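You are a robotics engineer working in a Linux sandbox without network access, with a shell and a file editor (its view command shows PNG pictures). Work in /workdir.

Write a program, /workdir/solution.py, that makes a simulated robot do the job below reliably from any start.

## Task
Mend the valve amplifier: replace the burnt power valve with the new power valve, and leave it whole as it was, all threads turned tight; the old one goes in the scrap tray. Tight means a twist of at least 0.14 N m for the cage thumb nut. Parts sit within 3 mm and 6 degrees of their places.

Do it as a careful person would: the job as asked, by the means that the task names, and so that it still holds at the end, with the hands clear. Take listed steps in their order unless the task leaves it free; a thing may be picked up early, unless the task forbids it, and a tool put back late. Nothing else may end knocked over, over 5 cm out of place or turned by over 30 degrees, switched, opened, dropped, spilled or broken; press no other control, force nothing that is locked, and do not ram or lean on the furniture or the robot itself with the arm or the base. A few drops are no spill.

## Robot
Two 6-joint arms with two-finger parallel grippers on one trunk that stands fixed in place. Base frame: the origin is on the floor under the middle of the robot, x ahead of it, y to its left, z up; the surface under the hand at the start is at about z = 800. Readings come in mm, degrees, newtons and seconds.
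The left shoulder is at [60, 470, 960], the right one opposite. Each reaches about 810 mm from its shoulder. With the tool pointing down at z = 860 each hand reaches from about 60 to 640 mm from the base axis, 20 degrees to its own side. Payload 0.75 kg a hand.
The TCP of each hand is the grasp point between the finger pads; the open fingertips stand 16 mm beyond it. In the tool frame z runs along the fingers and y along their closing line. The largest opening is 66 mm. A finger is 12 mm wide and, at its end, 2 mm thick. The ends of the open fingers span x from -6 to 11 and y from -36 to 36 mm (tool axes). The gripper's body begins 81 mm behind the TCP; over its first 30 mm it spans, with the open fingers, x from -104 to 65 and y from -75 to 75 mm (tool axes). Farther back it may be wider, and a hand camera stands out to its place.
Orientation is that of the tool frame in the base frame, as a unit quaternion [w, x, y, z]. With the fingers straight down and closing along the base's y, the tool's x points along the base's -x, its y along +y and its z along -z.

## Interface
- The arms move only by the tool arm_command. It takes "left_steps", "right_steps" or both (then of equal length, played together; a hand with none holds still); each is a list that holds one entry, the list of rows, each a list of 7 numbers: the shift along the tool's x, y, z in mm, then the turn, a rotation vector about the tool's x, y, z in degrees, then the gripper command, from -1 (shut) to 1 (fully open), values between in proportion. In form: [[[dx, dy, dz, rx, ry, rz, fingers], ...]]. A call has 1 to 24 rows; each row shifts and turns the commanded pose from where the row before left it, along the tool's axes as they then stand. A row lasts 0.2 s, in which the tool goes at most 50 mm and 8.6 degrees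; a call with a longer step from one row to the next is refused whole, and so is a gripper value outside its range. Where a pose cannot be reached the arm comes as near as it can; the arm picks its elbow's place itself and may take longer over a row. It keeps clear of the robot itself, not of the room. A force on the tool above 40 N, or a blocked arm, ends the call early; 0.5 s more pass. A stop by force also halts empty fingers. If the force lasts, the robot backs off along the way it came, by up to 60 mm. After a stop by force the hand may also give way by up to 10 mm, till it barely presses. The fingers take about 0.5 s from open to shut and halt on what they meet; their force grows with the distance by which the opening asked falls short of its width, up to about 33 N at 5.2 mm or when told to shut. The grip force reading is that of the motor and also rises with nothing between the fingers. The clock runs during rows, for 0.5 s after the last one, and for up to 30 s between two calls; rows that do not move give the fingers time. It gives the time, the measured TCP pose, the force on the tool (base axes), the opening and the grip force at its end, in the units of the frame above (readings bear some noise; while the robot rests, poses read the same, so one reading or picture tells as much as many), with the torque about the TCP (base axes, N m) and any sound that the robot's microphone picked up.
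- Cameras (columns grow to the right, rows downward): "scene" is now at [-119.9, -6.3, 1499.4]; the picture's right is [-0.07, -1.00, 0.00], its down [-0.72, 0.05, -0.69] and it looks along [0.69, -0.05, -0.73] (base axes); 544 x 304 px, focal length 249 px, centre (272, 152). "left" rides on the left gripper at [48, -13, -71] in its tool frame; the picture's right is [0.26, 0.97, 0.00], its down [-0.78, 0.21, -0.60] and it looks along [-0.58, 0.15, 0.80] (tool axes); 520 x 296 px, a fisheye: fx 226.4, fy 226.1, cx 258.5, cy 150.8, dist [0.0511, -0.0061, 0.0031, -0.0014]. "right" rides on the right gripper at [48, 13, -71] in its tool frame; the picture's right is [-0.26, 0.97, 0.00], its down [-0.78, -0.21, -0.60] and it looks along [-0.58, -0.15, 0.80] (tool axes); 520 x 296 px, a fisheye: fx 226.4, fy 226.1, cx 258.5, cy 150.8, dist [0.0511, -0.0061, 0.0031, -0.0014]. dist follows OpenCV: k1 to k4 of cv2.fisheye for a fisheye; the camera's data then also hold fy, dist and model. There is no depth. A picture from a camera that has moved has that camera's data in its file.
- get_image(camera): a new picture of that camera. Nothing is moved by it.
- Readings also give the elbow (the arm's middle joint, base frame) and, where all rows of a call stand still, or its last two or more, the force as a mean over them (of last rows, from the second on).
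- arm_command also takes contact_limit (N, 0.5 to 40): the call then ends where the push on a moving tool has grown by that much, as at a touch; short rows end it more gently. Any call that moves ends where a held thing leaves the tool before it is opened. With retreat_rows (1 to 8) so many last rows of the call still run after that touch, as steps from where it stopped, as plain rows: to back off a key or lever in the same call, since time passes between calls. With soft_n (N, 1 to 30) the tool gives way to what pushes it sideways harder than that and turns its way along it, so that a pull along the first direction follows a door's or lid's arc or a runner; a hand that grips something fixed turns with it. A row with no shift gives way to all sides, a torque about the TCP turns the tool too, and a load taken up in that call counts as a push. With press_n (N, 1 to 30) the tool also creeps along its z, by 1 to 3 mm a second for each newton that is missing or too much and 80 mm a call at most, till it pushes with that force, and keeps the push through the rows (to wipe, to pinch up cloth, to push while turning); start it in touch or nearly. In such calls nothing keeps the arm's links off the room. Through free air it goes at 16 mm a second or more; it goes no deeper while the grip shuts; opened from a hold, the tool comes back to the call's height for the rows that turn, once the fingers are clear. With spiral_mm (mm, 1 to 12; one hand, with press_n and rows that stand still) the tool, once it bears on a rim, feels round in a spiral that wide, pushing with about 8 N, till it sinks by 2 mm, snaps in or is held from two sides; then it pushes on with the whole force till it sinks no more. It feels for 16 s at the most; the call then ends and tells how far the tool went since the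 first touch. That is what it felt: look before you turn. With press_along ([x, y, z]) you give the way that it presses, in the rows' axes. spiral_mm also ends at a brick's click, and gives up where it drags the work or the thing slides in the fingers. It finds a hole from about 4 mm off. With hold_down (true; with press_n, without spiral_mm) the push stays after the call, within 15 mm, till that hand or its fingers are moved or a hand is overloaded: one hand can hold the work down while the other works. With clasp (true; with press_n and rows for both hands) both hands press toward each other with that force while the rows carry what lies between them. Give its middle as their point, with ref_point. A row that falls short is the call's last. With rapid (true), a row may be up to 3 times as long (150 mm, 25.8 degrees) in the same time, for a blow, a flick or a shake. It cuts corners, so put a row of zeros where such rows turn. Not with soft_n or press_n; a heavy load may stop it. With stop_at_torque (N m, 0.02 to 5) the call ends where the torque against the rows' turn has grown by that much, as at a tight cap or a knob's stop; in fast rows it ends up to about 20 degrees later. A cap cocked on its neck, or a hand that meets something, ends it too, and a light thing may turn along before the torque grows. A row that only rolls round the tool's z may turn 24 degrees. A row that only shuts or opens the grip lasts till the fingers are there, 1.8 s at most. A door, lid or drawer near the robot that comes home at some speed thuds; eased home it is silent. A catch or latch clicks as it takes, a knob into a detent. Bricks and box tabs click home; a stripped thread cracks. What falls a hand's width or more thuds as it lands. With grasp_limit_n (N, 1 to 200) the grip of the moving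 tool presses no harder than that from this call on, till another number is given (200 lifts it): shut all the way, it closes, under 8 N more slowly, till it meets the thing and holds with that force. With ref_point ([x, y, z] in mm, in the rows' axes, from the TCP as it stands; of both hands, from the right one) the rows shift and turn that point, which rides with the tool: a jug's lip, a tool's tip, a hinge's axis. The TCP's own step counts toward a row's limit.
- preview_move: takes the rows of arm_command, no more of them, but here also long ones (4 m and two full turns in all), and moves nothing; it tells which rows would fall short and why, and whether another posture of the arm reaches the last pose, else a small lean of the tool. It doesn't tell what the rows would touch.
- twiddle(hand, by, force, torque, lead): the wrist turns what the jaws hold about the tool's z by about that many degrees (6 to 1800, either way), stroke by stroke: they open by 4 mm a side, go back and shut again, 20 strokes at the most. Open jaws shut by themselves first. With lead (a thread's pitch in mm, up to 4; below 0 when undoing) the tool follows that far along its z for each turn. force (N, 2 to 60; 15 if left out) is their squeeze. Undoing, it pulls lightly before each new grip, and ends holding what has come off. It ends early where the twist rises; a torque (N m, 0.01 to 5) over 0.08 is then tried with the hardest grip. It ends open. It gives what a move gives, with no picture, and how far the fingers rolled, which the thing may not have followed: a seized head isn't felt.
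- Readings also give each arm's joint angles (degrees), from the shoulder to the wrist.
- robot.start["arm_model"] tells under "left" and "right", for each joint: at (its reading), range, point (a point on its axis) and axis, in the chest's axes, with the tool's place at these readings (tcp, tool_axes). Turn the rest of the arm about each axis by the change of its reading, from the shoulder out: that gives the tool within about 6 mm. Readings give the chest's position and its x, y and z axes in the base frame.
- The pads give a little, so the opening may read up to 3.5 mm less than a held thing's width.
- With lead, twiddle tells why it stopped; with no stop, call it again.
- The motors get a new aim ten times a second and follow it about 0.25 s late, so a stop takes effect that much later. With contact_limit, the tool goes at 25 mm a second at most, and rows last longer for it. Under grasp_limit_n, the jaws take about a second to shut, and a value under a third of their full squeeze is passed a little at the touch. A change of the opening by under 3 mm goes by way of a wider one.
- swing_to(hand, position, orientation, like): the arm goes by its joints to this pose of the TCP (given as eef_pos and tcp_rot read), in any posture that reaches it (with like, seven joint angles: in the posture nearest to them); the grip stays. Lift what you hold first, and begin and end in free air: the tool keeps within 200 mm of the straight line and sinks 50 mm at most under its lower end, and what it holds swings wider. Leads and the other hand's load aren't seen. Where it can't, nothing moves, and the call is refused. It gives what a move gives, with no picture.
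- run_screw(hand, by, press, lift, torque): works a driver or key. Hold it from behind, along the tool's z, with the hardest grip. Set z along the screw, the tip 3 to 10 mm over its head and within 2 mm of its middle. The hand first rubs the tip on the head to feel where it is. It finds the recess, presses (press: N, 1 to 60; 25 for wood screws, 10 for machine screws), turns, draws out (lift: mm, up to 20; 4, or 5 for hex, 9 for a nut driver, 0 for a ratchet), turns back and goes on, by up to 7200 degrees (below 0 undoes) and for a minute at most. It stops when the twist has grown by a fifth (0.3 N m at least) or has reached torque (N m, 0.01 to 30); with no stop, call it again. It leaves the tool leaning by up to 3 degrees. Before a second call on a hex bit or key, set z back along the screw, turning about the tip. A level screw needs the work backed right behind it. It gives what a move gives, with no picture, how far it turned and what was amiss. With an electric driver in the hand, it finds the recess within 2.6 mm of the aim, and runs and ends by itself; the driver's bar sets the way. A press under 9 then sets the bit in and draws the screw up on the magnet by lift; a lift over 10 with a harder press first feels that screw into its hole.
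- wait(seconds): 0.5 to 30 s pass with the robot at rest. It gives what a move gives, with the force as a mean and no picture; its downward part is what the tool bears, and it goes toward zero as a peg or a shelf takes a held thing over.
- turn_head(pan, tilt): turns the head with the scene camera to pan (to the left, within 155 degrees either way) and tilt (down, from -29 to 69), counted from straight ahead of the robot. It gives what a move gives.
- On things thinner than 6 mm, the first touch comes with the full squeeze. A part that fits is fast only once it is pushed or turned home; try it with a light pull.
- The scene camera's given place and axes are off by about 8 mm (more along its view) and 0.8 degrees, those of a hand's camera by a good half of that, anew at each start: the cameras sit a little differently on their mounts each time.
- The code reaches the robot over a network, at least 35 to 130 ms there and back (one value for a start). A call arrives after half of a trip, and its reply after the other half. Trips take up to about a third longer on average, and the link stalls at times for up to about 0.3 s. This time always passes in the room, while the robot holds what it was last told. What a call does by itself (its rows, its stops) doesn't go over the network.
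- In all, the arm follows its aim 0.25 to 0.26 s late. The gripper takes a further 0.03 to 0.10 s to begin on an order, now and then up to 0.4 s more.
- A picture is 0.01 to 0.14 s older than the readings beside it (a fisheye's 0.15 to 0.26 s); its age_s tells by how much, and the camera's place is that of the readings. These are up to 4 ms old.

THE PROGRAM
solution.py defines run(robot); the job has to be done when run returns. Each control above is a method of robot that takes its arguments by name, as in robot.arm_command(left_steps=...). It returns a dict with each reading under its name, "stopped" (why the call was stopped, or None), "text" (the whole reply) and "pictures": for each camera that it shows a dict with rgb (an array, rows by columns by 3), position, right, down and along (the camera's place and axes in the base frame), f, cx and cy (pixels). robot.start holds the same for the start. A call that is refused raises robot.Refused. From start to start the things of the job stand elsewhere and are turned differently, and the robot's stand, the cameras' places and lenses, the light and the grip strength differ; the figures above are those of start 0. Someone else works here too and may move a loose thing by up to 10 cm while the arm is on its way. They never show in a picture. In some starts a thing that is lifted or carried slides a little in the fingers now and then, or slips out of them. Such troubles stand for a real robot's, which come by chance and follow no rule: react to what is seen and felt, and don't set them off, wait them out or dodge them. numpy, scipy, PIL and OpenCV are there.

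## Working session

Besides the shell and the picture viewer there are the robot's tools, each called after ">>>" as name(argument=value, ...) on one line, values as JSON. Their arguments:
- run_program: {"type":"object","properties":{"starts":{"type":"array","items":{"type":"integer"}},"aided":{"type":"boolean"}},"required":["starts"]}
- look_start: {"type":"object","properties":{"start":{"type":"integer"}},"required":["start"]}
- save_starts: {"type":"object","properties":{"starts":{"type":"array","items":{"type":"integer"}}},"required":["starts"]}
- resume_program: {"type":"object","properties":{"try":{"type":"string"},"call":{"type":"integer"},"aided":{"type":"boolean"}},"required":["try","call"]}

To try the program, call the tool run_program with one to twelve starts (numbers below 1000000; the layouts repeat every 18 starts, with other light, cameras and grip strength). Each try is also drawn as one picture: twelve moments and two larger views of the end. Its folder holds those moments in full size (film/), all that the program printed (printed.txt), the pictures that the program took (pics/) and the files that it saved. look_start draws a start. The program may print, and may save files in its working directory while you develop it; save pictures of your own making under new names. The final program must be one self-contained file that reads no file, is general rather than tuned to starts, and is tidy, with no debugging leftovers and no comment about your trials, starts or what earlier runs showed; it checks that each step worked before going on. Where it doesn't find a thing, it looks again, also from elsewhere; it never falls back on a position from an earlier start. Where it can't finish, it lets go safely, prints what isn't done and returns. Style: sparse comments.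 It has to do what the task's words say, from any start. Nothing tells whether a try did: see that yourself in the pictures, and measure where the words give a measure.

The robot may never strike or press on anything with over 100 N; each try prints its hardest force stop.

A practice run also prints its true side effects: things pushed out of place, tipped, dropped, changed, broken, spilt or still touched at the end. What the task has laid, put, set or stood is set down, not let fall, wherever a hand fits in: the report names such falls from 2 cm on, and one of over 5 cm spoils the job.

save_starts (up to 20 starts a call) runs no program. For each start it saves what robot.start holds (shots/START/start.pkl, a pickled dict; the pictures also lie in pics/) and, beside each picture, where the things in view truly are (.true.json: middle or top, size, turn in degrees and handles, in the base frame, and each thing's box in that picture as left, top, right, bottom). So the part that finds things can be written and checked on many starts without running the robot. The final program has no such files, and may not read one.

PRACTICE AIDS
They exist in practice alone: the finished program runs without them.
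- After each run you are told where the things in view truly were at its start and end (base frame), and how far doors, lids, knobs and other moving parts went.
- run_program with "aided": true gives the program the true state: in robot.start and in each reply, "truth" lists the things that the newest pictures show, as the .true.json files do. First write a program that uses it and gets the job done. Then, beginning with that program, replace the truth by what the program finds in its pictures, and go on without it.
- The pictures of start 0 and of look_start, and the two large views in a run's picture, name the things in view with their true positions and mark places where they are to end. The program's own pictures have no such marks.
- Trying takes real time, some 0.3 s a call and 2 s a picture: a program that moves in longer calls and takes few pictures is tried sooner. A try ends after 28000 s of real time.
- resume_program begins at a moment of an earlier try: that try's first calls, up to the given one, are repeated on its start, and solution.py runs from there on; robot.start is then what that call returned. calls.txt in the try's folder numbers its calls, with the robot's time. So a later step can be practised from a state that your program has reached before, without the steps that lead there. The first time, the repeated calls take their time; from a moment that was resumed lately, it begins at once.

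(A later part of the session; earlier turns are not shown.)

```bash
cd /workdir && cat src/d_things.py
```

```text
# Sizes in mm. The bench's frame has its origin on the floor under the cage, and its y along the row of valves.
BENCH, BOARD, DECK, FOOT, SEAT = 800.0, 808.3, 852.7, 856.7, 855.5
STUDS, SOCKETS = (-88.0, 88.0), (-27.0, 27.0)
TIP, PAD = 16.4, 3.3
RISE = 0.06
SEARCH = [(x, y, BOARD) for x, y in ((-10, -220), (160, -180), (-90, -60), (-80, 90), (0, 200), (170, 0), (170, 160), (30, -380))]
OFFSETS = [(0, 0), (0, 0), (1.7, 0), (-1.7, 0), (0, 1.5), (0, -1.5), (3.4, 0), (-3.4, 0), (2, 2), (-2, -2), (2, -2), (-2, 2)]

GROUND = [box((-105, 115), (-270, 270), (BENCH, BOARD), "wood", weight=0),
          box((-130, 500), (-700, 700), (BENCH - 20, BENCH), weight=0)]
MAT = box((-70.3, 105.3), (-125.2, 125.2), (BOARD, BOARD + 0.5), "blue")
HOLDER = box((38, 82), (-182, -138), (BOARD, 825), "wood", weight=0)
# The leaflet, the punch, and the odds and ends behind the board.
KEEP_OUT = [box(x, y, (BENCH, top)) for x, y, top in (
    ((-95, 105), (288, 620), 1068), ((135, 325), (-378, -282), 806), ((150, 262), (-377, -283), 841), ((110, 320), (-350, -310), 892),
    ((130, 380), (258, 460), 816), ((149, 241), (106, 194), 832), ((159, 231), (-27, 47), 815), ((163, 187), (-141, -69), 813),
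    ((233, 257), (-117, -93), 851), ((250, 500), (-55, 250), 880), ((165, 350), (-507, -425), 842))]
# The robot's own platform and the arms' bases, in the base frame.
BODY = [box((-300, 184), (-620, 620), (700, 843))] + [drum(r, (800, z), None, 60, y, n=8) for r, z in ((115, 915), (75, 1000)) for y in (-470, 470)]
CHASSIS = [box((-45.9, 86), (-104.7, 104.7), (812.7, DECK), "cream", 2.7), box((-46.7, -45.7), (-99.9, 99.9), (814.7, 848), "dark"),
           box((46, 82.2), (3.9, 52.2), (DECK, 898.9), "dark", 6.8), box((46, 82.2), (-52.2, -3.9), (DECK, 898.9), "dark", 6.8)]
FITTINGS = [drum(17, (850, SEAT + 11.3), "cream", 0, y, n=12) for y in SOCKETS] + [drum(2, (850, 862), None, 0, y, n=4) for y in STUDS]


def fingers(opening):
    solids = []
    for s in (-1, 1):
        def side(points):
            return (np.array(points, float) + (0, opening / 2, 0)) * (1, s, 1)
        blade = [(x, y, TIP) for x in (-1.6, 8.2) for y in (0, 1.6)] + [(x, y, -53.1) for x in (-26.4, 22.7) for y in (6.8, 29.7)]
        knuckle = np.vstack([ring(9.7, y, 17.6, -49.8, 32) for y in (6.8, 25.5)])[:, [0, 2, 1]]
        slide = [(x, y, z) for x, z in ((25.3, -80), (25.3, -53), (-24, -44), (-24, -80)) for y in (5.8, 27.5)]
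        solids += [Solid(side(blade), "dark"), Solid(side(knuckle), "dark", weight=0.5), Solid(side(slide), "dark", weight=0)]
    return solids


JAWS = shell(fingers(20)[::3] + fingers(20)[2::3], 8)
PALM = shell([box((-40, 35), (-75, 75), (-140, -81)), box((-104, -30), (-26, 26), (-135, -81)),
              box((30, 66), (-25, 25), (-111, -66)), drum(35, (-200, -140), n=8)], 14)

# solids: what shows, the most telling first. hulls: the room that it takes. rests: how it can lie on a flat surface.
# turns: the turns about its z that leave it the same. grips: poses of the tool on it, each with a cost.
# width, opening and force: of the fingers that take it. rise: how far it must go up to come free.
Shape = namedtuple("Shape", "solids hulls rests turns grips width opening force rise", defaults=[[], 0, 0, 0, 0])


def grip_at(z, lean, roll=0, depth=0):
    """The tool leaning over a thing's axis, with the camera lowered for a positive lean."""
    return pose(EZ * z, rot(EZ, roll) @ rot(EY, -lean) @ DOWN) @ pose((-PAD, 0, -depth))


def frames():
    bars = []
    for z, s in itertools.product(((0, 6), (88.1, 93.9)), (-1, 1)):
        bars += [box(sorted((s * 26, s * 23)), (-52, 52), z, "dark"), box((-26, 26), sorted((s * 52, s * 49)), z, "dark")]
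    return bars


AMPLIFIER = Shape(CHASSIS, CHASSIS + FITTINGS, [pose(EZ * -BOARD)], [0])
FEET = [box((-11, 11), y, (0, 3.9), "dark") for y in ((-100, -51), (51, 100))]
CAGE = Shape(frames() + FEET, [box((-25.8, 25.8), (-51.8, 51.8), (0, 93.9), "shade")] + FEET, [pose()], [0],
             [(grip_at(84, lean, roll), abs(lean + 8) / 30) for lean in (-30, -15, 0, 15, 30) for roll in (-90, 90)], 51.1, 66, 200, 95)
NUT = Shape([drum(10.7, (4.1, 14.2), "brass")], [drum(11, (0, 14.2), "brass", n=12)], [pose()], range(0, 360, 15),
            [(pose(EZ * 21.6, DOWN), 0)], 20.6, 33, 200, 25)
VALVE = Shape([drum(14.8, (11.6, 29.4), "red"), drum(3.4, (0.5, 11.6), "dark", n=12), drum(11.3, (34.5, 35), "grey", weight=0.5),
               drum(7, (35, 62), "steel", weight=0.2, n=12), dome(12.6, (62, 79.5), "grey", 0.2)],
              [drum(15, (11, 30), n=12), drum(13.4, (30, 79), n=8), drum(3.6, (0, 11), n=6)],
              [pose(), pose((0, 0, 14.3), rot(EY, 92)) @ pose((0, 0, -39.5))], np.arange(0, 360, 7.5),
              [(grip_at(z, lean, depth=depth), abs(lean - 45) / 60 + abs(z - 50) / 25 + (depth - 6) / 12)
               for z in (42, 50, 60) for depth in (6, 11) for lean in range(-140, 141, 10)], 25.9, 35, 20, 35)
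BURNT = VALVE._replace(solids=[drum(14.8, (11.6, 29.4), "maroon"), VALVE.solids[1], drum(12.8, (29.4, 65.7), "smoke", weight=0.3),
                               dome(13.6, (65.7, 80.2), "grey", 0.5)])
TRAY = Shape([box((-60, 60), (-45, 45), (0, 25), "red", 3)],
             [box((-60, 60), (-45, 45), (0, 4), "red")] + [box(x, (-45, 45), (0, 25), "red") for x in ((-60, -55), (55, 60))] +
             [box((-60, 60), y, (0, 25), "red") for y in ((-45, -40), (40, 45))], [pose()], [0, 180])
WHOLE = [MAT] + CHASSIS + placed(CAGE.hulls, pose(EZ * DECK)) + [s.at(pose((0, y, FOOT))) for y in STUDS for s in NUT.solids]


def find_board(view):
    """Where the board with the whole amplifier stands before the robot, or None."""
    moves, trials = lattice((50, 50, 0, 0, 0, 10), (10, 10, 1, 1, 1, 5)), []
    for x, y, yaw in itertools.product(range(300, 601, 100), range(-300, 301, 100), (-25, 0, 25)):
        T = pose((x, y, 0), rot(EZ, yaw))
        move, score = best_move(view, placed(WHOLE, T), [], moves, T[:3, 3], 2.0, 5.0)
        trials.append((score, move @ T))
    found = [fit([(view, [])], WHOLE, T, apply(T, EZ * DECK), spread((8, 8, 1), (0.3, 0.3, 5)), (4, 3, 2.5))
             for _, T in sorted(trials, key=lambda trial: -trial[0])[:5]]
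    best = max(found, key=lambda f: f.count)
    return best.T if best.count > 30 and best.share > 0.45 else None


def patches(view, key, others):
    """The area and the middle of each patch of a solid's colour that no known solid accounts for."""
    mask = (likeness(view.tone - view.cast, *np.float32(COLOURS[key.colour])) > 0.5).astype(np.uint8)
    pixels = np.argwhere(mask)[:, ::-1]
    rays = view.rays(pixels)
    for solid in others:
        if solid.colour == key.colour:
            mask[tuple(pixels[np.isfinite(solid.hit(view.T[:3, 3], rays))].T[::-1])] = 0
    _, _, stats, middles = cv2.connectedComponentsWithStats(mask)
    return zip(stats[1:, 4], middles[1:])


def sightings(view, shape, others, level):
    """Where the shape may rest in a view, starting from the patches of its main colour."""
    key, eye = shape.solids[0], view.T[:3, 3]
    centre, size = key.points.mean(0), np.ptp(key.points, axis=0).max() + 2 * key.radius
    for area, pixel in patches(view, key, others):
        trials = []
        for rest in shape.rests:
            rest = pose(-apply(rest, centre) * (1, 1, 0)) @ rest
            height = apply(rest, centre)[2]
            point = next(p for z in (DECK, BOARD, BENCH) if level(p := view.on_plane(pixel, z + height)) >= z)
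            grain = np.linalg.norm(point - eye) / view.f[0]
            if not 0.06 < area * (grain / size) ** 2 < 1.6 or area < 12 or grain > 4.5 or not -140 < point[0] < 330:
                continue
            upright = len(shape.turns) > 2 and abs(rest[2, 2]) > 0.99
            step = max(2 * grain, size / 20)
            moves = lattice((0.3 * size, 0.3 * size, 0, 0, 0, 0 if upright else 7), (step, step, 1, 1, 1, 7))
            for yaw in [0] if upright else range(0, 180 if shape is TRAY else 360, 20):
                T = pose(point - EZ * height, rot(EZ, yaw)) @ rest
                move, score = best_move(view, placed(shape.solids, T), others, moves, point, 2.5, max(3, size / grain / 12))
                trials.append((score, move @ T))
        for score, T in sorted(trials, key=lambda trial: -trial[0])[:4]:
            if score > 0.15:
                yield refine([(view, others)], shape, T).T


def cage_sightings(view, others, level):
    """Where the cage may stand near the middle of a view. Its thin bars are first merged into one dark block."""
    middle, block, trials = view.on_plane(view.c, DECK), copy.copy(view), []
    gap = int(16 * view.f[0] / np.linalg.norm(middle - view.T[:3, 3])) + 1
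    block.tone = tones(cv2.morphologyEx(view.smooth, cv2.MORPH_OPEN, np.ones((gap, gap))))
    coarse = lattice((25, 25, 0, 0, 0, 0), (5,) * 6)
    for x, y, yaw in itertools.product(range(-100, 101, 50), range(-100, 101, 50), range(0, 180, 12)):
        point = middle + (x, y, 0)
        T = pose((*point[:2], level(point)), rot(EZ, yaw))
        move, score = best_move(block, placed(CAGE.hulls, T), others, coarse, point, 4.0)
        trials.append((score, move @ T))
    for _, T in sorted(trials, key=lambda trial: -trial[0])[:5]:
        T, fine = raised(T, level(T[:3, 3]) - T[2, 3]), lattice((8, 50, 0, 0, 0, 8), (2,) * 6, T[:3, :3])
        yield refine([(view, others)], CAGE, best_move(view, placed(CAGE.solids, T), others, fine, T[:3, 3], 1.5)[0] @ T, 2).T


def match(view, shape, T, others):
    """How well a view shows a shape at T, from 0 to 1. The cage has no faces to show, only edges."""
    if shape is not CAGE:
        return resemblance(view, placed(shape.solids, T), others)
    found = fit([(view, others)], shape.solids, T, T[:3, 3], spread(0.03, 0.01), (2.5,))
    return found.share * min(found.count / 100, 1)


def refine(scenes, shape, T, mm=4.0, height=3.0):
    """Fits a resting thing. Only a lying one can be out of level."""
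    if abs(T[2, 2]) < 0.7:
        prior = spread((mm, mm, height), (1.6 * height, 1.6 * height, 2 * mm))
        axis = np.r_[0, 0, 0, T[:3, 2]]
        flat = np.eye(6) - 0.99 * np.outer(axis, axis)
        prior = flat @ prior @ flat
    else:
        prior = spread((mm, mm, 0.1), (0.03, 0.03, 0.03 if len(shape.turns) > 2 else 1.5 * mm))
    return fit(scenes, shape.solids, T, apply(T, shape.solids[0].points.mean(0)), prior, (6, 4, 3, 2.5))
```

```bash
cd /workdir && cat src/e_arm.py src/f_bench.py
```

```text
class Trouble(Exception):
    """Something went wrong that is worth another try."""


class Lost(Exception):
    """The job can't be finished."""


def quaternion(R):
    return [float(v) for v in np.roll(Rotation.from_matrix(R).as_quat(), 1)]


def apart(A, B):
    return np.linalg.norm(A[:3, 3] - B[:3, 3]), angle(A[:3, :3].T @ B[:3, :3])


class Arm:
    """Moves one hand in the bench's frame, once it has learnt from its camera where the hand truly is."""

    # The doubt about what has to be learnt: the joints' zeros, the arm's stand and the camera's mount.
    DOUBT = block_diag(np.diag(np.square([1, 0.5, 0.5, 3.5, 2, 3])), spread((15, 15, 3), (0.2, 0.2, 2)), spread(5, 0.5))

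    def __init__(self, robot, side):
        self.robot, self.side = robot, side
        self.kin = Kinematics(robot.start["arm_model"][side], np.array(robot.start["chest position"]))
        self.heard = ""
        self.read(robot.start)
        self.nominal_mount = inv(self.kin.forward(self.q)) @ View(robot.start["pictures"][side]).T
        self.nominal_stand = np.eye(4)
        self.errors, self.cov = np.zeros(18), self.DOUBT
        self.sag = np.array([0, 0.2, 0.2, 0, 0, 0])
        self.command, self.jaws = self.kin.forward(self.q), 1.0
        self.home = self.kin.inverse(pose((215, np.sign(self.kin.shoulder[1]) * 370, 1120), DOWN))

    def read(self, reply):
        get = lambda name: np.array(reply[f"{self.side}_{name}"])
        T = pose(get("eef_pos"), Rotation.from_quat(np.roll(get("tcp_rot"), -1)).as_matrix())
        # The pose and the joint angles are both rounded; together they tell more than either.
        q, weights = get("joint angles")[[0, 1, 3, 4, 5, 6]], np.repeat([1 / 0.3, 1 / np.radians(0.06)], 3)
        J, F = self.kin.jacobian(q) * np.radians(0.03) * weights[:, None], self.kin.forward(q)
        self.q = q + 0.03 * np.linalg.solve(J.T @ J + np.eye(6), J.T @ (weights * move_about(T @ inv(F), F[:3, 3])))
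        self.force, self.torque, self.opening = get("wrist_force"), get("torque"), float(get("opening"))
        self.reply, self.heard = reply, self.heard + str(reply.get("heard") or "")

    def stand(self, errors):
        return twist(errors[6:12], EZ * DECK) @ self.nominal_stand

    def mount(self, errors):
        return twist(errors[12:], self.nominal_mount[:3, 3]) @ self.nominal_mount

    def place(self, q, errors=None):
        errors = self.errors if errors is None else errors
        return self.stand(errors) @ self.kin.forward(q + errors[:6])

    @property
    def tool(self):
        return self.place(self.q)

    @property
    def out(self):
        return np.abs(self.q - self.home)[:3].max() > 5

    def joints(self, T, near=None):
        zero = self.errors[:6]
        q = self.kin.inverse(inv(self.stand(self.errors)) @ T, None if near is None else near + zero)
        return None if q is None else q - zero

    def aim(self, point, distance, R):
        """The pose of the tool, turned by R, whose camera has the point straight ahead."""
        return pose(point - R @ (self.nominal_mount[:3, 3] + distance * self.nominal_mount[:3, 2]), R)

    def swing(self, q):
        """Goes by the joints, after which the commanded pose is known exactly."""
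        T = self.kin.forward(q)
        self.read(self.robot.swing_to(hand=self.side, position=T[:3, 3].tolist(), orientation=quaternion(T[:3, :3]),
                                      like=np.insert(q, 2, 0.0).tolist()))
        self.command = T

    def settle(self):
        self.read(self.robot.wait(seconds=0.5))
        if self.command is None:
            self.swing(self.q - self.sag)

    def send(self, commands, jaws=None, **options):
        """Plays commanded poses as rows."""
        rows, at = [], self.command
        for T, grip in zip(commands, jaws or [self.jaws] * len(commands)):
            mm, degrees = apart(at, T)
            roll = mm < 1e-3 and at[:3, 2] @ T[:3, 2] > 1 - 1e-10
            count = max(1, int(np.ceil(max(mm / 48, degrees / (23 if roll else 8.3)))))
            for P in [blend(at, T, (i + 1) / count) for i in range(count)]:
                D = inv(at) @ P
                rows.append((np.r_[D[:3, 3], np.degrees(log(D[:3, :3])), grip].round(4).tolist(), P))
                at = P
        for k in range(0, len(rows), 24):
            part = rows[k:k + 24]
            self.read(self.robot.arm_command(**{self.side + "_steps": [[row for row, _ in part]]}, **options))
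            self.command, self.jaws = part[-1][1], part[-1][0][6]
            if self.reply["stopped"] or "out of reach" in self.reply["text"]:
                self.command = None
                raise Trouble(f"the {self.side} hand was stopped: {self.reply['stopped'] or 'out of reach'}")

    def follow(self, path, free=True):
        """Follows joint angles. A joint rests at its command plus its sag, less its friction, which grows with the load."""
        friction = (0.16, 0.3, 0.27, 0.11, 0.15, 0.14) + np.abs(self.sag) * (0, 0.55, 0.3, 0, 0, 0)
        way, last, commands = np.zeros(6), self.q, []
        for q in path:
            way, last = np.clip(way + (q - last) / 0.06, -1, 1), q
            commands.append(self.kin.forward(q - self.sag + way * friction))
        self.send(commands + commands[-1:] + ([commands[-1], self.kin.forward(last - self.sag)] if free else []))
        if free:
            self.sag = self.sag + (0.6 if len(path) > 1 else 0.4) * np.clip(self.q - last, -1.5, 1.5) * np.abs(way)

    def line(self, goal, step=25.0):
        start, q, path = self.tool, self.q, []
        mm, degrees = apart(start, goal)
        count = max(1, int(np.ceil(max(mm / step, degrees / 6))))
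        for t in np.r_[0.3, 1:count, count - 0.3, count] / count if count > 1 else (0.3, 0.7, 1):
            q = self.joints(blend(start, goal, t), q)
            if self.kin.margin(q) < min(0, self.kin.margin(self.q) - 1):
                raise Trouble(f"the {self.side} arm can't reach there")
            path.append(q)
        return path

    def move(self, goal, step=25.0, within=None):
        """Goes straight through free air, and on request corrects until it is within so many mm to the sides."""
        self.follow(self.line(goal, step))
        for _ in range(10 if within else 0):
            if np.linalg.norm(self.force) > 13:
                raise Trouble(f"the {self.side} hand touches something")
            if max(np.linalg.norm((self.tool - goal)[:3, 3] * (1, 1, 0.45)), apart(self.tool, goal)[1]) < within:
                break
            self.follow(self.line(goal)[-1:])

    def grip(self, opening, **options):
        self.send([self.command] * 2, [float(np.clip(opening / 33 - 1, -1, 1))] * 2, **options)

    def lean_on(self, goal, step=4.0):
        """Heads for a goal that may lie a little beyond a touch."""
        self.follow(self.line(goal, step), free=False)

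    def picture(self):
        view = View(self.robot.get_image(camera=self.side)["pictures"][self.side])
        view.q, view.T, view.hand = self.q, self.tool @ self.mount(self.errors), placed(fingers(self.opening), self.tool)
        return view

    def learn(self, camera, view, solids, others, moves, least):
        """A Kalman update of the errors, where camera(errors) is the view's pose in the frame of the solids."""
        C = view.T = camera(self.errors)
        eye, J = C[:3, 3], np.zeros((6, 18))
        for i in range(18):
            J[:, i] = move_about(camera(self.errors + 1e-4 * np.eye(18)[i]) @ inv(C), eye) / 1e-4
        S = J @ self.cov @ J.T + spread(0.1, 0.03)
        start = best_move(view, solids, others, lattice(*moves, C[:3, :3]), eye, 3.5)[0] if moves else None
        found = fit([(view, others)], solids, np.eye(4), eye, S, (8, 8, 5, 3, 2.5) if moves else (4, 3, 2.5), start)
        if found.count < least or found.share < 0.55:
            return False
        K = self.cov @ J.T @ np.linalg.inv(S)
        self.errors = self.errors - K @ move_about(found.T, eye)
        self.cov = self.cov - K @ (S - found.cov) @ K.T
        return True

    def learn_fingers(self, view):
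        """The open fingers show where the camera sits on the hand."""
        return self.learn(self.mount, view, fingers(self.opening), [], ((10.5, 10.5, 15, 0, 0, 0), (1.5, 1.5, 3, 1, 1, 1)), 80)

    def learn_amplifier(self, view, degrees=0):
        camera = lambda errors: self.place(view.q, errors) @ self.mount(errors)
        moves = degrees and ((0, 0, 0, degrees, degrees, 0.7 * degrees), (1, 1, 1, 0.9, 0.9, 2))
        return self.learn(camera, view, WHOLE, GROUND + placed(fingers(self.opening), self.place(view.q)), moves, 120)


class Thing:
    """A loose thing. It stands at T or rides in an arm's hand at held. If it is astray, T is where it was last."""

    def __init__(self, name, shape, T=None):
        self.name, self.shape, self.T = name, shape, T
        self.shell = shell(shape.hulls, 8)
        self.centre = shape.hulls[0].points.mean(0)
        self.arm, self.held, self.astray = None, None, T is None
        self.home, self.scenes, self.tried = T, [], []


class Obstacles:
    def __init__(self, solids):
        self.planes = np.vstack([s.planes - (0, 0, 0, s.radius) for s in solids]).astype(np.float32)
        self.starts = np.cumsum([0] + [len(s.planes) for s in solids[:-1]])

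    def distance(self, points):
        heights = self.planes[:, :3] @ points.T.astype(np.float32) + self.planes[:, 3:]
        return np.maximum.reduceat(heights, self.starts).min(0)

    def room(self, arm, q, opening, load=None, extra=0.0):
        """The least gap round the hand, its load and the forearm, as a share of the gap that is needed there."""
        T, joints, _ = arm.kin.frames(q + arm.errors[:6])
        hand = np.vstack([PALM, JAWS + np.outer(np.sign(JAWS[:, 1]), EY) * (opening / 2 - 10)])
        needed = 1.2 + 0.045 * (TIP - hand[:, 2])
        if load is not None:
            hand, needed = np.vstack([hand, load]), np.r_[needed, np.full(len(load), 3.0)]
        points, needed = np.vstack([apply(T, hand), np.linspace(joints[2], joints[3], 8)]), np.r_[needed, np.full(8, 60)]
        to_room = self.distance(apply(arm.stand(arm.errors), points)) / (needed + extra)
        return min(to_room.min(), (OWN_BODY.distance(points[:len(hand)]) / (8 + extra / 2)).min())


OWN_BODY = Obstacles(BODY)


class Bench:
    """What stands where, and how the hands get about among it. One hand is out at a time."""

    def __init__(self, robot):
        self.robot = robot
        self.arms = [Arm(robot, side) for side in SIDES]
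        self.board = Thing("board", Shape(GROUND, GROUND + [MAT, HOLDER], [], []), pose())
        self.amp = Thing("amplifier", AMPLIFIER, pose())
        self.things = [self.board, self.amp]

    def hulls(self, *but):
        return [s for t in self.things if t.T is not None and t not in but for s in placed(t.shape.hulls, t.T)]

    def obstacles(self, *but):
        return Obstacles(KEEP_OUT + self.hulls(*but))

    def scenery(self, view, but=None):
        known = [(t, t.arm.tool @ t.held if t.arm else t.T) for t in self.things if not t.astray and t is not but]
        return view.hand + [s for t, T in known for s in placed(t.shape.hulls, T)]

    def level(self, point):
        """The height of the surface under a point."""
        x, y, _ = apply(inv(self.amp.T), point)
        if abs(x - 20) < 66 and abs(y) < 104.5:
            return DECK
        return BOARD if abs(point[0] - 5) < 110 and abs(point[1]) < 270 else BENCH

    def shift(self, thing, T):
        """Notes a thing's new pose. What stands on the amplifier goes with it."""
        if thing is self.amp:
            for other in self.things:
                if other.T is not None and other.T[2, 3] > DECK - 5:
                    other.T = T @ inv(thing.T) @ other.T
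        thing.T, thing.astray = T, False

    def load(self, arm):
        return next((apply(t.held, t.shell) for t in self.things if t.arm is arm), None)

    def route(self, arm, q):
        """A way by the joints, with the shoulder lifted on the way by as much as it takes."""
        obstacles, load = self.obstacles(), self.load(arm)
        room = lambda joints, extra=0: obstacles.room(arm, joints, arm.opening, load, extra)
        least = min(1.0, room(arm.q) - 0.1, room(q) - 0.1)
        t, ways = (1 - np.cos(np.linspace(0, np.pi, 45)[:, None])) / 2, []
        for lift in (0, 3, 6, 10, 14, 19, 25, 32, 40):
            path = arm.q + (3 - 2 * t) * t * t * (q - arm.q) - lift * np.sqrt(np.abs(np.sin(np.pi * t))) * np.eye(6)[1]
            poses = [arm.kin.forward(p) for p in path]
            along = np.r_[0, np.cumsum([np.hypot(*np.multiply(apart(A, B), (1, 4.5))) for A, B in zip(poses, poses[1:])])]
            extra = np.minimum(0.2 * np.minimum(along, along[-1] - along), 20)
            if path[:, 1].min() > arm.kin.low[1] + 2:
                ways.append((min(map(room, path, extra)), path, along))
                if ways[-1][0] >= least:
                    break
        gap, path, along = max(ways, key=lambda way: way[0])
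        if gap < least - 0.45:
            raise Trouble(f"there is no free way for the {arm.side} hand")
        count = int(along[-1] / 33) + 2
        marks = np.r_[0.3, 1:count, count - 0.3, count] / count * along[-1]
        return np.array([np.interp(marks, along, column) for column in path.T]).T

    def park(self, arm):
        if arm.out:
            arm.follow(self.route(arm, arm.home))

    def bring(self, arm, T, opening=None):
        for other in self.arms:
            if other is not arm:
                self.park(other)
        if opening and abs(opening - arm.opening) > 1.5:
            arm.grip(opening)
        arm.follow(self.route(arm, arm.joints(T)))

    def clear_of(self, arm, T):
        """The nearest pose where the hand is clear of everything: over T with a load, else straight behind it."""
        obstacles, load, best = self.obstacles(), self.load(arm), T
        for mm in range(10, 160, 5):
            P = backed(T, mm) if load is None else raised(T, mm)
            q = arm.joints(P)
            if arm.kin.margin(q) < 0:
                break
            best = P
            if min(obstacles.room(arm, q, opening, load, 9) for opening in (0, arm.opening)) >= 1:
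                break
        return best

    def withdraw(self, arm):
        arm.move(self.clear_of(arm, arm.tool), 10)

    def look(self, arm):
        """A picture, in which the amplifier is followed too, since it slides at a light push."""
        view, T = arm.picture(), self.amp.T
        others, pivot = self.scenery(view, self.amp) + placed(FITTINGS, T), apply(T, EZ * DECK)
        lever = np.eye(6)
        lever[:3, 3:] = np.cross(pivot - view.T[:3, 3], np.eye(3))
        shake = lever @ spread(0.3, 0.1) @ lever.T

        def follow(mm, degrees, spans, start=None):
            slide = spread((mm, mm, 0), (0, 0, degrees))
            found = fit([(view, others)], CHASSIS, T, pivot, slide + shake, spans, start)
            return found._replace(T=twist(slide @ np.linalg.solve(slide + shake, move_about(found.T @ inv(T), pivot)), pivot) @ T)

        found = follow(0.4, 0.15, (4, 3, 2.5))
        if found.total > 50 and found.share < 0.6:
            start = best_move(view, placed(CHASSIS, T), others, lattice((15, 15, 0, 0, 0, 8), (1.5, 1.5, 1, 1, 1, 1)), pivot)[0] @ T
            wide = follow(6, 3, (5, 4, 3, 2.5), start)
            if wide.count > 40 and wide.share > max(0.6, found.share + 0.2):
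                found = wide
        view.amp = found
        if found.count >= 25 and found.share >= 0.55:
            self.shift(self.amp, found.T)
        return view

    def vantage(self, point, distance, unlike=(), but=None):
        """Brings a camera to see a point from the handiest side that differs from the given directions."""
        obstacles, screens, options = self.obstacles(), self.obstacles(but), []
        for arm, yaw, tilt in itertools.product(self.arms, range(0, 360, 20), (-25, -10, 5, 20)):
            R = rot(EZ, yaw) @ rot(EY, -tilt) @ DOWN
            T, along = arm.aim(point, distance, R), R @ arm.nominal_mount[:3, 2]
            q = arm.joints(T)
            if arm.kin.margin(q) > 4 and obstacles.room(arm, q, 66, self.load(arm), 20) > 1:
                hidden = screens.distance(point - np.outer(np.arange(25, distance, 10), along)).min() < 10
                alike = sum(max(along @ d - 0.75, 0) for d in unlike)
                busy = any(other.out for other in self.arms if other is not arm) + 9 * (self.load(arm) is not None)
                options.append((np.abs(q - arm.q).sum() / 300 + abs(tilt) / 40 + 4 * hidden + 12 * alike + busy, arm, T))
        if not options:
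            if distance > 600:
                raise Trouble("no camera can get a view there")
            return self.vantage(point, distance + 40, unlike, but)
        _, arm, T = min(options, key=lambda option: option[0])
        self.bring(arm, T)
        if self.load(arm) is None and arm.opening < 60:
            arm.grip(66)
        return arm

    def peek(self, point, distance, unlike=(), but=None):
        return self.look(self.vantage(np.array(point, float), distance, unlike, but))

    def over_home(self, thing, T):
        """How high a thing would stand over its own place; None if it would be elsewhere."""
        if thing.home is not None:
            x, y, z = (inv(self.amp.T @ thing.home) @ T)[:3, 3]
            return z if np.hypot(x, y) < 5 and T[2, 2] > 0.9 else None

    def candidates(self, thing, view):
        others, obstacles = self.scenery(view, thing), self.obstacles(thing, *(t for t in self.things if t.astray))
        if thing.shape is CAGE:
            poses = [T @ spin(180 * (T[:3, 0] @ thing.T[:3, 0] < 0)) for T in cage_sightings(view, others, self.level)]
        else:
            poses = sightings(view, thing.shape, others, self.level)
        poses = [T for T in poses if obstacles.distance(apply(T, thing.shell)).min() > -9 and self.over_home(thing, T) is None]
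        for rise in () if thing.home is None else (0, 5, 10):
            T = raised(self.amp.T @ thing.home, rise)
            poses.append(fit([(view, others)], thing.shape.solids, T, T[:3, 3], spread((1, 1, 3), 0.03), (6, 4, 3, 2.5)).T)
        found = [(match(view, thing.shape, T, others), T) for T in poses]
        return sorted((sighting for sighting in found if sighting[0] > 0.25), key=lambda sighting: -sighting[0])

    def confirm(self, thing, point):
        """Takes two close looks at a sighting, and keeps the pose that best suits both."""
        distance, views, poses = 110 + np.ptp(thing.shell, axis=0).max() * 0.8, [], []
        for _ in range(2):
            views.append(self.peek(point, distance, [v.T[:3, 2] for v in views], thing))
            poses += [T for _, T in self.candidates(thing, views[-1]) if np.linalg.norm(apply(T, thing.centre) - point) < 40]
            if not poses:
                return False
            point = apply(poses[0], thing.centre)
        scenes = [(view, self.scenery(view, thing)) for view in views]

        def judge(T):
            T = refine(scenes, thing.shape, T, 3).T
            scores = [match(view, thing.shape, T, others) for view, others in scenes]
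            return (max(scores) + np.mean(scores)) / 2, T

        score, T = max(map(judge, poses), key=lambda verdict: verdict[0])
        if score > 0.47:
            self.shift(thing, T)
            thing.scenes = scenes
        return score > 0.47

    def find(self, thing):
        """Searches outward from where the thing was last, and then again from other sides."""
        last = SEARCH[0] if thing.T is None else tuple(apply(thing.T, thing.centre))
        points, seen = sorted({last, *SEARCH}, key=lambda p: np.linalg.norm(np.subtract(p, last))), {}
        for _ in range(3):
            rejected = []
            for point in points:
                view = self.peek(point, 280, seen.setdefault(point, []), thing)
                seen[point].append(view.T[:3, 2])
                for score, T in self.candidates(thing, view):
                    spot = apply(T, thing.centre)
                    if score > 0.33 and all(np.linalg.norm(spot - other) > 30 for other in rejected):
                        if self.confirm(thing, spot):
                            return
                        rejected.append(spot)
        raise Lost(f"the {thing.name} can't be found")

    def calibrate(self, arm):
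        """Learns an arm's errors from views of the amplifier in postures as unlike as can be."""
        obstacles = Obstacles(KEEP_OUT + self.hulls() + [box((-130, 400), (-400, 400), (BENCH, 890))])
        poses = [arm.aim(np.array((15, 0, 870)), 260, rot(EZ, yaw) @ rot(EY, lean) @ rot(EZ, roll) @ DOWN)
                 for yaw in range(0, 360, 45) for lean in (10, 35, 60) for roll in range(0, 360, 30)]
        tried, views = [], []
        while len(views) < 10:
            if len(tried) > len(views) + 8:
                raise Lost(f"the {arm.side} camera doesn't recognise the amplifier")
            doubt, options = 1 / (1 + len(views)), []
            for T in poses:
                q = arm.joints(T)
                steep = (T @ arm.nominal_mount)[2, 2] < -0.45 - 0.35 * doubt
                if steep and arm.kin.margin(q) > 6 and obstacles.room(arm, q, 66, None, 15 + 30 * doubt) > 1:
                    options.append((min([np.linalg.norm(q - other) for other in tried] + [200]) - np.linalg.norm(q - arm.q) / 4, T))
            self.bring(arm, max(options, key=lambda option: option[0])[1])
            tried.append(arm.q)
            view = arm.picture()
            if arm.learn_amplifier(view, 12 * doubt):
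                views.append(view)
        arm.cov = arm.DOUBT
        arm.learn_fingers(views[0])
        for view in views:
            arm.learn_amplifier(view)
```

```bash
cd /workdir && cat src/g_hands.py src/h_job.py
```

```text
class Hands(Bench):
    """Picks things up and puts them down. A goal is a pose on a base, with a cost."""

    def effort(self, arm, T, shape, obstacles, least=1.0, near=None):
        """How awkward a pose of the tool is; infinite if it, or the way to it, is out of reach or blocked."""
        if T[2, 2] > 0.2:
            return np.inf
        postures = []
        for P in (T, backed(T, 20), backed(T, 40), raised(T, shape.rise)):
            postures.append(arm.joints(P, postures[0] if postures else None))
            if arm.kin.margin(postures[-1]) < least:
                return np.inf
        rooms = []
        for q in postures:
            rooms.append(obstacles.room(arm, q, shape.opening))
            if rooms[-1] < least:
                return np.inf
        way = 0 if near is None else np.abs(postures[0] - near).max() / 500
        return 4 / min(map(arm.kin.margin, postures)) + 1 / min(rooms) + way

    def best_goal(self, thing, arm, grip, base, goals, obstacles, least, near):
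        best = np.inf, None
        for T, cost in sorted(goals, key=lambda goal: goal[1]):
            if cost + 0.3 < best[0]:
                cost += self.effort(arm, base @ T @ grip, thing.shape, obstacles, least, near)
                if cost < best[0]:
                    best = cost, T
        return best

    def plan(self, thing, base, goals, least=1.0):
        """The arm, the grip and the thing's turn that best suit both taking it and giving it to one of the goals."""
        shape, obstacles, best, lowest = thing.shape, self.obstacles(thing), None, np.inf
        for (grip, cost), arm in itertools.product(sorted(shape.grips, key=lambda g: g[1]), self.arms):
            cost += 0.2 * (not arm.out)
            if cost + 0.8 > lowest:
                continue
            takes = [thing.T @ spin(turn) @ grip for turn in shape.turns]
            costs = [cost + self.effort(arm, T, shape, obstacles, least) + sum(apart(T, other)[1] < 25 for other in thing.tried) for T in takes]
            take = takes[int(np.argmin(costs))]
            if min(costs) < lowest:
                total = min(costs) + self.best_goal(thing, arm, grip, base.T, goals, obstacles, least, arm.joints(take))[0]
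                if total < lowest:
                    best, lowest = (arm, grip, take @ inv(grip), least), total
        return best

    def check(self, thing, view, mm=3.0):
        """Follows a small move of a resting thing; after a larger one it is astray."""
        shape, others, centre = thing.shape, self.scenery(view, thing), apply(thing.T, thing.centre)
        scenes = thing.scenes[-2:] + [(view, others)]
        T = refine(scenes, shape, thing.T, mm if self.over_home(thing, thing.T) is None else 0.4, 0.4).T
        found = fit(scenes[-1:], shape.solids, T, centre, spread(0.03, 0.01), (2.5,))
        round_about = len(shape.turns) > 2 and T[2, 2] > 0.7
        moves = lattice((18, 18, 0, 0, 0, 0 if round_about else 12), (1.5, 1.5, 1, 1, 1, 3))
        moved = refine(scenes[-1:], shape, best_move(view, placed(shape.solids, thing.T), others, moves, centre)[0] @ thing.T, 2, 0.4)
        self.found, self.slid = found, moved
        if moved.share > found.share + 0.15:
            found, scenes = moved, scenes[-1:]
        least = 0.2 if found.share > 0.36 and found.count >= 10 else 0.45
        if match(view, shape, found.T, others) < least or np.linalg.norm(apply(found.T, thing.centre) - centre) > 8:
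            thing.astray = True
            raise Trouble(f"the {thing.name} is not where it was")
        thing.T, thing.scenes = found.T, scenes

    def check_held(self, thing):
        """Looks at how the thing sits between the fingers, and follows a clear slide of it."""
        arm = thing.arm
        view = self.look(arm)
        if abs(arm.opening - thing.shape.width) > 4:
            raise Trouble(f"the {thing.name} has slipped from the fingers")
        T, R, pads = arm.tool @ thing.held, arm.tool[:3, :3], apply(arm.tool, (PAD, 0, 8))
        scenes, solids = [(view, self.scenery(view, thing))], thing.shape.solids
        found = fit(scenes, solids, T, pads, spread(0.2, (0.1, 0.3, 0.1), R), (3, 2.5))
        start = best_move(view, placed(solids, T), scenes[0][1], lattice((8, 0, 8, 0, 16, 0), (1, 1, 1, 1, 1, 1), R), pads)[0] @ T
        slid = fit(scenes, solids, T, pads, spread((3, 0.3, 3), (0.3, 5, 0.3), R), (5, 4, 3, 2.5), start)
        self.found, self.slid = found, slid
        if slid.share > max(0.4, found.share + 0.15):
            found = slid
        if found.share > 0.35:
            thing.held = inv(arm.tool) @ found.T
        return view

    def reach(self, thing, arm, grip, least):
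        """Brings the open fingers round the thing, looking at it on the way."""
        planned = thing.T
        self.bring(arm, self.clear_of(arm, thing.T @ grip), thing.shape.opening)
        self.check(thing, self.look(arm))
        blocked = self.effort(arm, thing.T @ grip, thing.shape, self.obstacles(thing), least - 0.15) == np.inf
        if blocked or (np.array(apart(planned, thing.T)) > (5, 8)).any():
            raise Trouble(f"the {thing.name} has moved")
        thing.tried.append(thing.T @ grip)
        arm.move(self.clear_of(arm, thing.T @ grip), within=1.5)
        arm.move(backed(thing.T @ grip, 6), 8, 1.2)
        self.check(thing, self.look(arm), 1.5)
        arm.move(thing.T @ grip, 8, 0.7)

    def close(self, thing, arm):
        arm.grip(0, grasp_limit_n=thing.shape.force)
        if abs(arm.opening - thing.shape.width) > 4:
            arm.grip(thing.shape.opening)
            raise Trouble(f"the fingers did not get a proper hold of the {thing.name}")
        thing.held = inv(arm.tool) @ thing.T
        thing.held[1, 3] -= apply(thing.held, EZ * (inv(thing.held)[2, 3]))[1]
        thing.T, thing.arm, thing.scenes, thing.tried = None, arm, [], []

    def pick(self, thing, plan):
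        arm, grip, thing.T, least = plan
        self.reach(thing, arm, grip, least)
        self.close(thing, arm)
        start = arm.tool
        for height in (12, 18, 24, 30):
            arm.lean_on(raised(start, height), 3)
            if arm.tool[2, 3] > start[2, 3] + 3:
                return self.withdraw(arm)
        arm.lean_on(start)
        self.release(thing, start @ thing.held)
        raise Trouble(f"the {thing.name} does not come free")

    def release(self, thing, T):
        arm, thing.T, thing.arm = thing.arm, T, None
        arm.grip(thing.shape.opening)
        return arm

    def lower(self, thing, goal, height):
        """Lets the thing down till it bears; returns how high over the goal that was."""
        arm = thing.arm
        for h in np.arange(height - 4, -8, -2.0):
            arm.lean_on(raised(goal, h) @ inv(thing.held))
            left = (arm.tool @ thing.held)[2, 3] - goal[2, 3]
            if arm.force[2] > 5.5 and left > h + 0.5:
                break
        return left

    def height(self, thing, T):
        return apply(T, thing.shell)[:, 2].min() - self.level(T[:3, 3])

    def let_down(self, thing):
        """Sets a thing down on whatever is under it."""
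        T = thing.arm.tool @ thing.held
        height = self.height(thing, T)
        return self.release(thing, raised(T, self.lower(thing, raised(T, -height), height) - height))

    def goes_in(self, thing, goal, entry):
        """Lowers a thing onto its studs or into its socket. A valve is home only once it has snapped."""
        arm = thing.arm
        arm.heard = ""
        left = self.lower(thing, goal, entry + 4)
        if thing.shape is CAGE:
            return left < 2.5
        for depth in (5, 9, 13, 17):
            if left < 7 and "snap" not in arm.heard and arm.force[2] < 18:
                arm.lean_on(raised(goal, -depth) @ inv(thing.held))
        return "snap" in arm.heard

    def put(self, thing, base, goals, entry=0.0):
        """Sets the held thing down, or so many mm deep into its place; where it catches, tries a little to the side."""
        arm, obstacles = thing.arm, self.obstacles()
        self.check_held(thing)
        for lift in (0,) if entry else (0, 4, 8):
            goal = self.best_goal(thing, arm, inv(thing.held), pose(EZ * lift) @ base.T, goals, obstacles, 0.4, arm.q)[1]
            if goal is not None:
                break
        else:
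            return None
        self.bring(arm, self.clear_of(arm, raised(base.T @ goal, lift) @ inv(thing.held)))
        view = self.check_held(thing)
        if base not in (self.board, self.amp):
            self.check(base, view)
        across = unit(arm.tool[:3, 1] * (1, 1, 0))
        for x, y in OFFSETS if entry else OFFSETS[:1]:
            aim = lambda height: pose(x * np.cross(across, EZ) + y * across + height * EZ) @ base.T @ goal
            arm.move(aim(entry + lift + 6) @ inv(thing.held), 8, 1.0)
            self.check_held(thing)
            arm.move(aim(entry + lift + 4) @ inv(thing.held), 4, 0.5 if entry else 1.0)
            if self.goes_in(thing, aim(0), entry) if entry else self.lower(thing, aim(0), lift + 4) < lift + 9:
                return self.release(thing, base.T @ goal)
        raise Trouble(f"the {thing.name} does not go into its place")


def turned(T, turns=VALVE.turns[::2], cost=0.0):
    return [(T @ spin(turn), cost) for turn in turns]


def share_of(view, points, *colours):
    """For each point, whether it shows one of the colours."""
    tone = sample(view.tone, view.project(points)[:, None])[:, 0] - view.cast
    return np.max([likeness(tone, *np.float32(COLOURS[colour])) for colour in colours], 0)


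class Job(Hands):
    def __init__(self, robot):
        super().__init__(robot)
        self.cage = Thing("cage", CAGE, pose(EZ * DECK))
        # A nut is taken so turned that the hand's camera and motor keep clear of the cage.
        self.nuts = [Thing("thumb nut", NUT, pose((0, y, FOOT), rot(EZ, -90 * np.sign(y)))) for y in STUDS]
        self.valves = [Thing("power valve", VALVE, pose((0, y, SEAT))) for y in SOCKETS]
        self.tray, self.new = Thing("scrap tray", TRAY), Thing("new valve", VALVE)
        self.things += [self.cage, self.tray, self.new] + self.nuts + self.valves
        self.old = None

    def steps(self):
        return ([("find the amplifier", self.locate), ("find the scrap tray", partial(self.find, self.tray)),
                 ("find the new valve", partial(self.find, self.new))] +
                [("take a thumb nut off", partial(self.unscrew, nut)) for nut in self.nuts] +
                [("lift the cage off", self.park_cage), ("tell which valve is burnt", self.tell_valves),
                 ("put the burnt valve in the tray", self.scrap), ("fit the new valve", self.fit_valve),
                 ("put the cage back", self.fit_cage)] +
                [("screw a thumb nut on tight", partial(self.screw, nut)) for nut in self.nuts])

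    def locate(self):
        for arm in self.arms:
            for roll in (0, 40, -40, 80):
                arm.swing(arm.home + roll * np.eye(6)[5])
                if arm.learn_fingers(arm.picture()):
                    break
            else:
                raise Lost(f"the {arm.side} camera doesn't show the fingers")
        for pan, tilt in ((5, 50), (25, 55), (-20, 55), (0, 40), (0, 62)):
            self.robot.turn_head(pan=pan, tilt=tilt)
            T = find_board(View(self.robot.get_image(camera="scene")["pictures"]["scene"]))
            if T is not None:
                break
        else:
            raise Lost("the amplifier is not in sight")
        for arm in self.arms:
            arm.nominal_stand = inv(T)
        for arm in self.arms:
            self.calibrate(arm)

    def spots(self, thing):
        """A base and the goals on it where a thing can wait, with a good gap to the other loose things."""
        if thing.shape is NUT:
            spots = [(pose((x, 0, DECK - FOOT)) @ thing.home, cost) for x, cost in ((36, 0), (58, 0.5), (-30, 1))]
            return self.amp, [goal for T, cost in spots for goal in turned(T, (0, 20, -20), cost)]
        if thing.shape is CAGE:
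            places = [(5, y, BOARD) for y in (180, 205, 230)] + [(0, y, BENCH) for y in (-340, -390, -440)]
            spots, turns = [(pose(p, rot(EZ, yaw)), 0) for p in places for yaw in (90, -90)], [0]
        else:
            places = [(x, y, BOARD) for x in (-45, 50) for y in (-215, 200)] + [(x, y, BENCH) for x in (-45, 50) for y in (-335, -420)]
            spots = [(pose(p, rot(EZ, 180 + yaw)) @ VALVE.rests[1], abs(yaw) / 60) for p in places for yaw in range(-90, 91, 30)]
            turns = VALVE.turns[::2]
        loose = Obstacles([HOLDER] + self.hulls(thing, self.board))
        gaps = [loose.distance(apply(T, thing.shell)).min() for T, _ in spots]
        return self.board, [goal for (T, cost), gap in zip(spots, gaps) if gap > 15 for goal in turned(T, turns, cost + 30 / gap)]

    def set_aside(self, thing):
        self.leave(thing, self.put(thing, *self.spots(thing)) or self.let_down(thing))

    def leave(self, thing, arm):
        self.withdraw(arm)
        self.check(thing, self.look(arm))

    def move(self, thing, base, goals, entry=0.0):
        """Takes a thing to one of the goals. Where one grip won't do, sets it aside for another."""
        if base.astray:
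            self.find(base)
        if thing.arm is None:
            if thing.astray:
                self.find(thing)
            for place, least in itertools.product(((base, goals), self.spots(thing)), (1.0, 0.45)):
                if plan := self.plan(thing, *place, least):
                    break
            else:
                thing.astray = True
                raise Trouble(f"the {thing.name} is out of reach")
            self.pick(thing, plan)
        arm = self.put(thing, base, goals, entry)
        if arm is None:
            self.set_aside(thing)
            raise Trouble(f"the {thing.name} needs another grip")
        return arm

    def rise(self, nut):
        """How high a nut stands over the cage's foot; None if it is not on its stud."""
        if nut.astray:
            self.find(nut)
        return None if nut.arm else self.over_home(nut, nut.T)

    def centre_on(self, nut, arm, expected):
        """Measures a nut's rise, and sets the fingers round it."""
        view = self.look(arm)
        T = raised(self.amp.T @ nut.home, expected)
        found = fit([(view, self.scenery(view, nut))], NUT.solids, T, T[:3, 3], spread((0.5, 0.5, 3), 0.03), (6, 4, 3, 2.5))
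        if found.share < 0.35:
            nut.astray = True
            raise Trouble("the thumb nut is not on its stud")
        nut.T = found.T
        arm.move(nut.T @ NUT.grips[0][0], 5, 0.7)
        return nut.T[2, 3] - FOOT

    def strokes(self, arm, way, count, pinch=17.0):
        """Turns a nut by strokes as long as the cage allows. A slight pinch slips once the nut bears."""
        loose, tight = 27 / 33 - 1, pinch / 33 - 1
        turns = [-15.5] + [-15.5, -15.2, 0, 15.2, 15.5, 15.3, 0, -15.3] * count + [0] * 4
        turns[-6:-4] = 7.7, 0.1
        jaws = [loose] + ([loose] + [tight] * 4 + [loose] * 3) * count + [loose] * 4
        arm.send([arm.command @ spin(way * turn) for turn in turns], jaws, grasp_limit_n=200)

    def comes_off(self, nut, arm):
        arm.grip(0)
        start = arm.tool
        for height in (3, 6, 9):
            arm.lean_on(raised(start, height))
            if arm.force[2] < -6:
                arm.lean_on(start)
                arm.grip(27)
                return False
            if arm.tool[2, 3] > start[2, 3] + 3:
                break
        nut.T = arm.tool @ inv(start) @ nut.T
        self.close(nut, arm)
        self.withdraw(arm)
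        return True

    def reach_stud(self, nut):
        grip, obstacles = NUT.grips[0][0], self.obstacles(nut)
        nut.T = raised(self.amp.T @ nut.home, self.rise(nut))
        costs = [self.effort(arm, nut.T @ grip, NUT, obstacles, 0.4) + 0.2 * (not arm.out) for arm in self.arms]
        if min(costs) == np.inf:
            raise Lost("a thumb nut is out of reach")
        arm = self.arms[int(np.argmin(costs))]
        self.reach(nut, arm, grip, 0.4)
        return arm

    def unscrew(self, nut):
        if self.rise(nut) is not None:
            arm = self.reach_stud(nut)
            rise = self.centre_on(nut, arm, self.rise(nut))
            for _ in range(20):
                if rise > 4.7 and self.comes_off(nut, arm):
                    break
                count = int(np.clip((5.3 - rise) / RISE, 4, 15))
                self.strokes(arm, -1, count)
                rise = self.centre_on(nut, arm, min(rise + RISE * count, 5.3))
            else:
                raise Trouble("the thumb nut does not come off")
        self.leave(nut, self.move(nut, *self.spots(nut)))

    def screw(self, nut):
        arm = self.move(nut, self.amp, [(raised(nut.home, 4.4), 0)]) if self.rise(nut) is None else self.reach_stud(nut)
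        rise = self.centre_on(nut, arm, nut.T[2, 3] - FOOT)
        for _ in range(20):
            if rise < 0.8 and self.tighten(arm):
                self.centre_on(nut, arm, 0)
                return self.withdraw(arm)
            count = int(np.clip(rise / RISE, 5, 15))
            self.strokes(arm, 1, count, 17 if rise > 2 else 18.5)
            rise = self.centre_on(nut, arm, max(rise - RISE * count, 0))
        raise Trouble("the thumb nut does not get tight")

    def tighten(self, arm):
        """Strokes with the full grip, till the twist is well over what is asked, also less what stays when let go."""
        middle, twist = arm.command, 0.0
        for needed in (0.25, 0.25, 0.22, 0.2):
            arm.send([middle @ spin(-12)] * 2)
            arm.grip(0)
            for turn in range(-8, 13, 4):
                arm.send([middle @ spin(turn)] * 2)
                twist = arm.torque[2]
                if twist > 0.28:
                    break
            arm.grip(27)
            twist -= max(arm.torque[2], 0)
            if not 0.08 < twist < needed:
                break
        arm.send([middle] * 2)
        return twist >= needed

    def park_cage(self):
        self.leave(self.cage, self.move(self.cage, *self.spots(self.cage)))

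    def tell_valves(self):
        """A burnt valve has a white top."""
        seen = []
        for _ in range(4):
            view = self.peek(apply(self.amp.T, EZ * (SEAT + 60)), 200, seen)
            seen.append(view.T[:3, 2])
            white = [share_of(view, apply(valve.T, ring(5, 76)), "white").mean() for valve in self.valves]
            if abs(white[0] - white[1]) > 0.4:
                self.old = self.valves[int(np.argmax(white))]
                self.old.name, self.old.shape = "burnt valve", BURNT
                return
        raise Lost("neither valve looks burnt")

    def tray_is_filled(self):
        view = self.peek(apply(self.tray.T, self.tray.centre), 220, but=self.tray)
        self.check(self.tray, view)
        points = apply(self.tray.T, list(itertools.product(range(-48, 49, 4), range(-32, 33, 4), [14])))
        rays = view.rays(view.project(points))
        seen = view.shows(view.project(points)) & np.isinf([s.hit(view.T[:3, 3], rays) for s in view.hand]).all(0)
        self.filled = (seen & (share_of(view, points, "red", "maroon") < 0.5)).sum()
        return self.filled > 35

    def scrap(self):
        lying = [pose(EZ * 4, rot(EZ, yaw + end)) @ VALVE.rests[1] for yaw in (0, 20, -20) for end in (0, 180)]
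        if self.tray.astray:
            self.find(self.tray)
        if self.old.arm or not self.tray_is_filled():
            self.withdraw(self.move(self.old, self.tray, [goal for T in lying for goal in turned(T)]))
            if not self.tray_is_filled():
                self.old.astray = True
                raise Trouble("the burnt valve is not in the tray")

    def fit_valve(self):
        self.new.home = self.old.home
        self.leave(self.new, self.move(self.new, self.amp, turned(self.new.home), 11))

    def fit_cage(self):
        self.leave(self.cage, self.move(self.cage, self.amp, [(self.cage.home, 0)], 9.2))

    def recover(self):
        """Takes stock of the hands after a trouble, and draws them clear."""
        for arm in self.arms:
            if arm.out:
                arm.settle()
                for thing in self.things:
                    if thing.arm is arm and abs(arm.opening - thing.shape.width) > 4:
                        T = arm.tool @ thing.held
                        thing.T, thing.arm, thing.astray = raised(T, -self.height(thing, T)), None, True
                self.withdraw(arm)

    def attempt(self, step):
        for left in reversed(range(10)):
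            try:
                if left < 9:
                    self.recover()
                return step()
            except (Trouble, self.robot.Refused) as trouble:
                print("trouble:", trouble)
                if not left:
                    raise Lost(trouble)

    def finish(self):
        self.recover()
        for thing in self.things:
            if thing.arm:
                self.set_aside(thing)
        for arm in self.arms:
            self.park(arm)


def run(robot):
    job = Job(robot)
    steps = job.steps() + [("draw the hands clear", job.finish)]
    while steps:
        try:
            job.attempt(steps[0][1])
            steps.pop(0)
        except Lost as reason:
            print(f"Giving up, as {reason}. Not done: {'; '.join(name for name, _ in steps)}.")
            steps = steps[1:][-1:]
```

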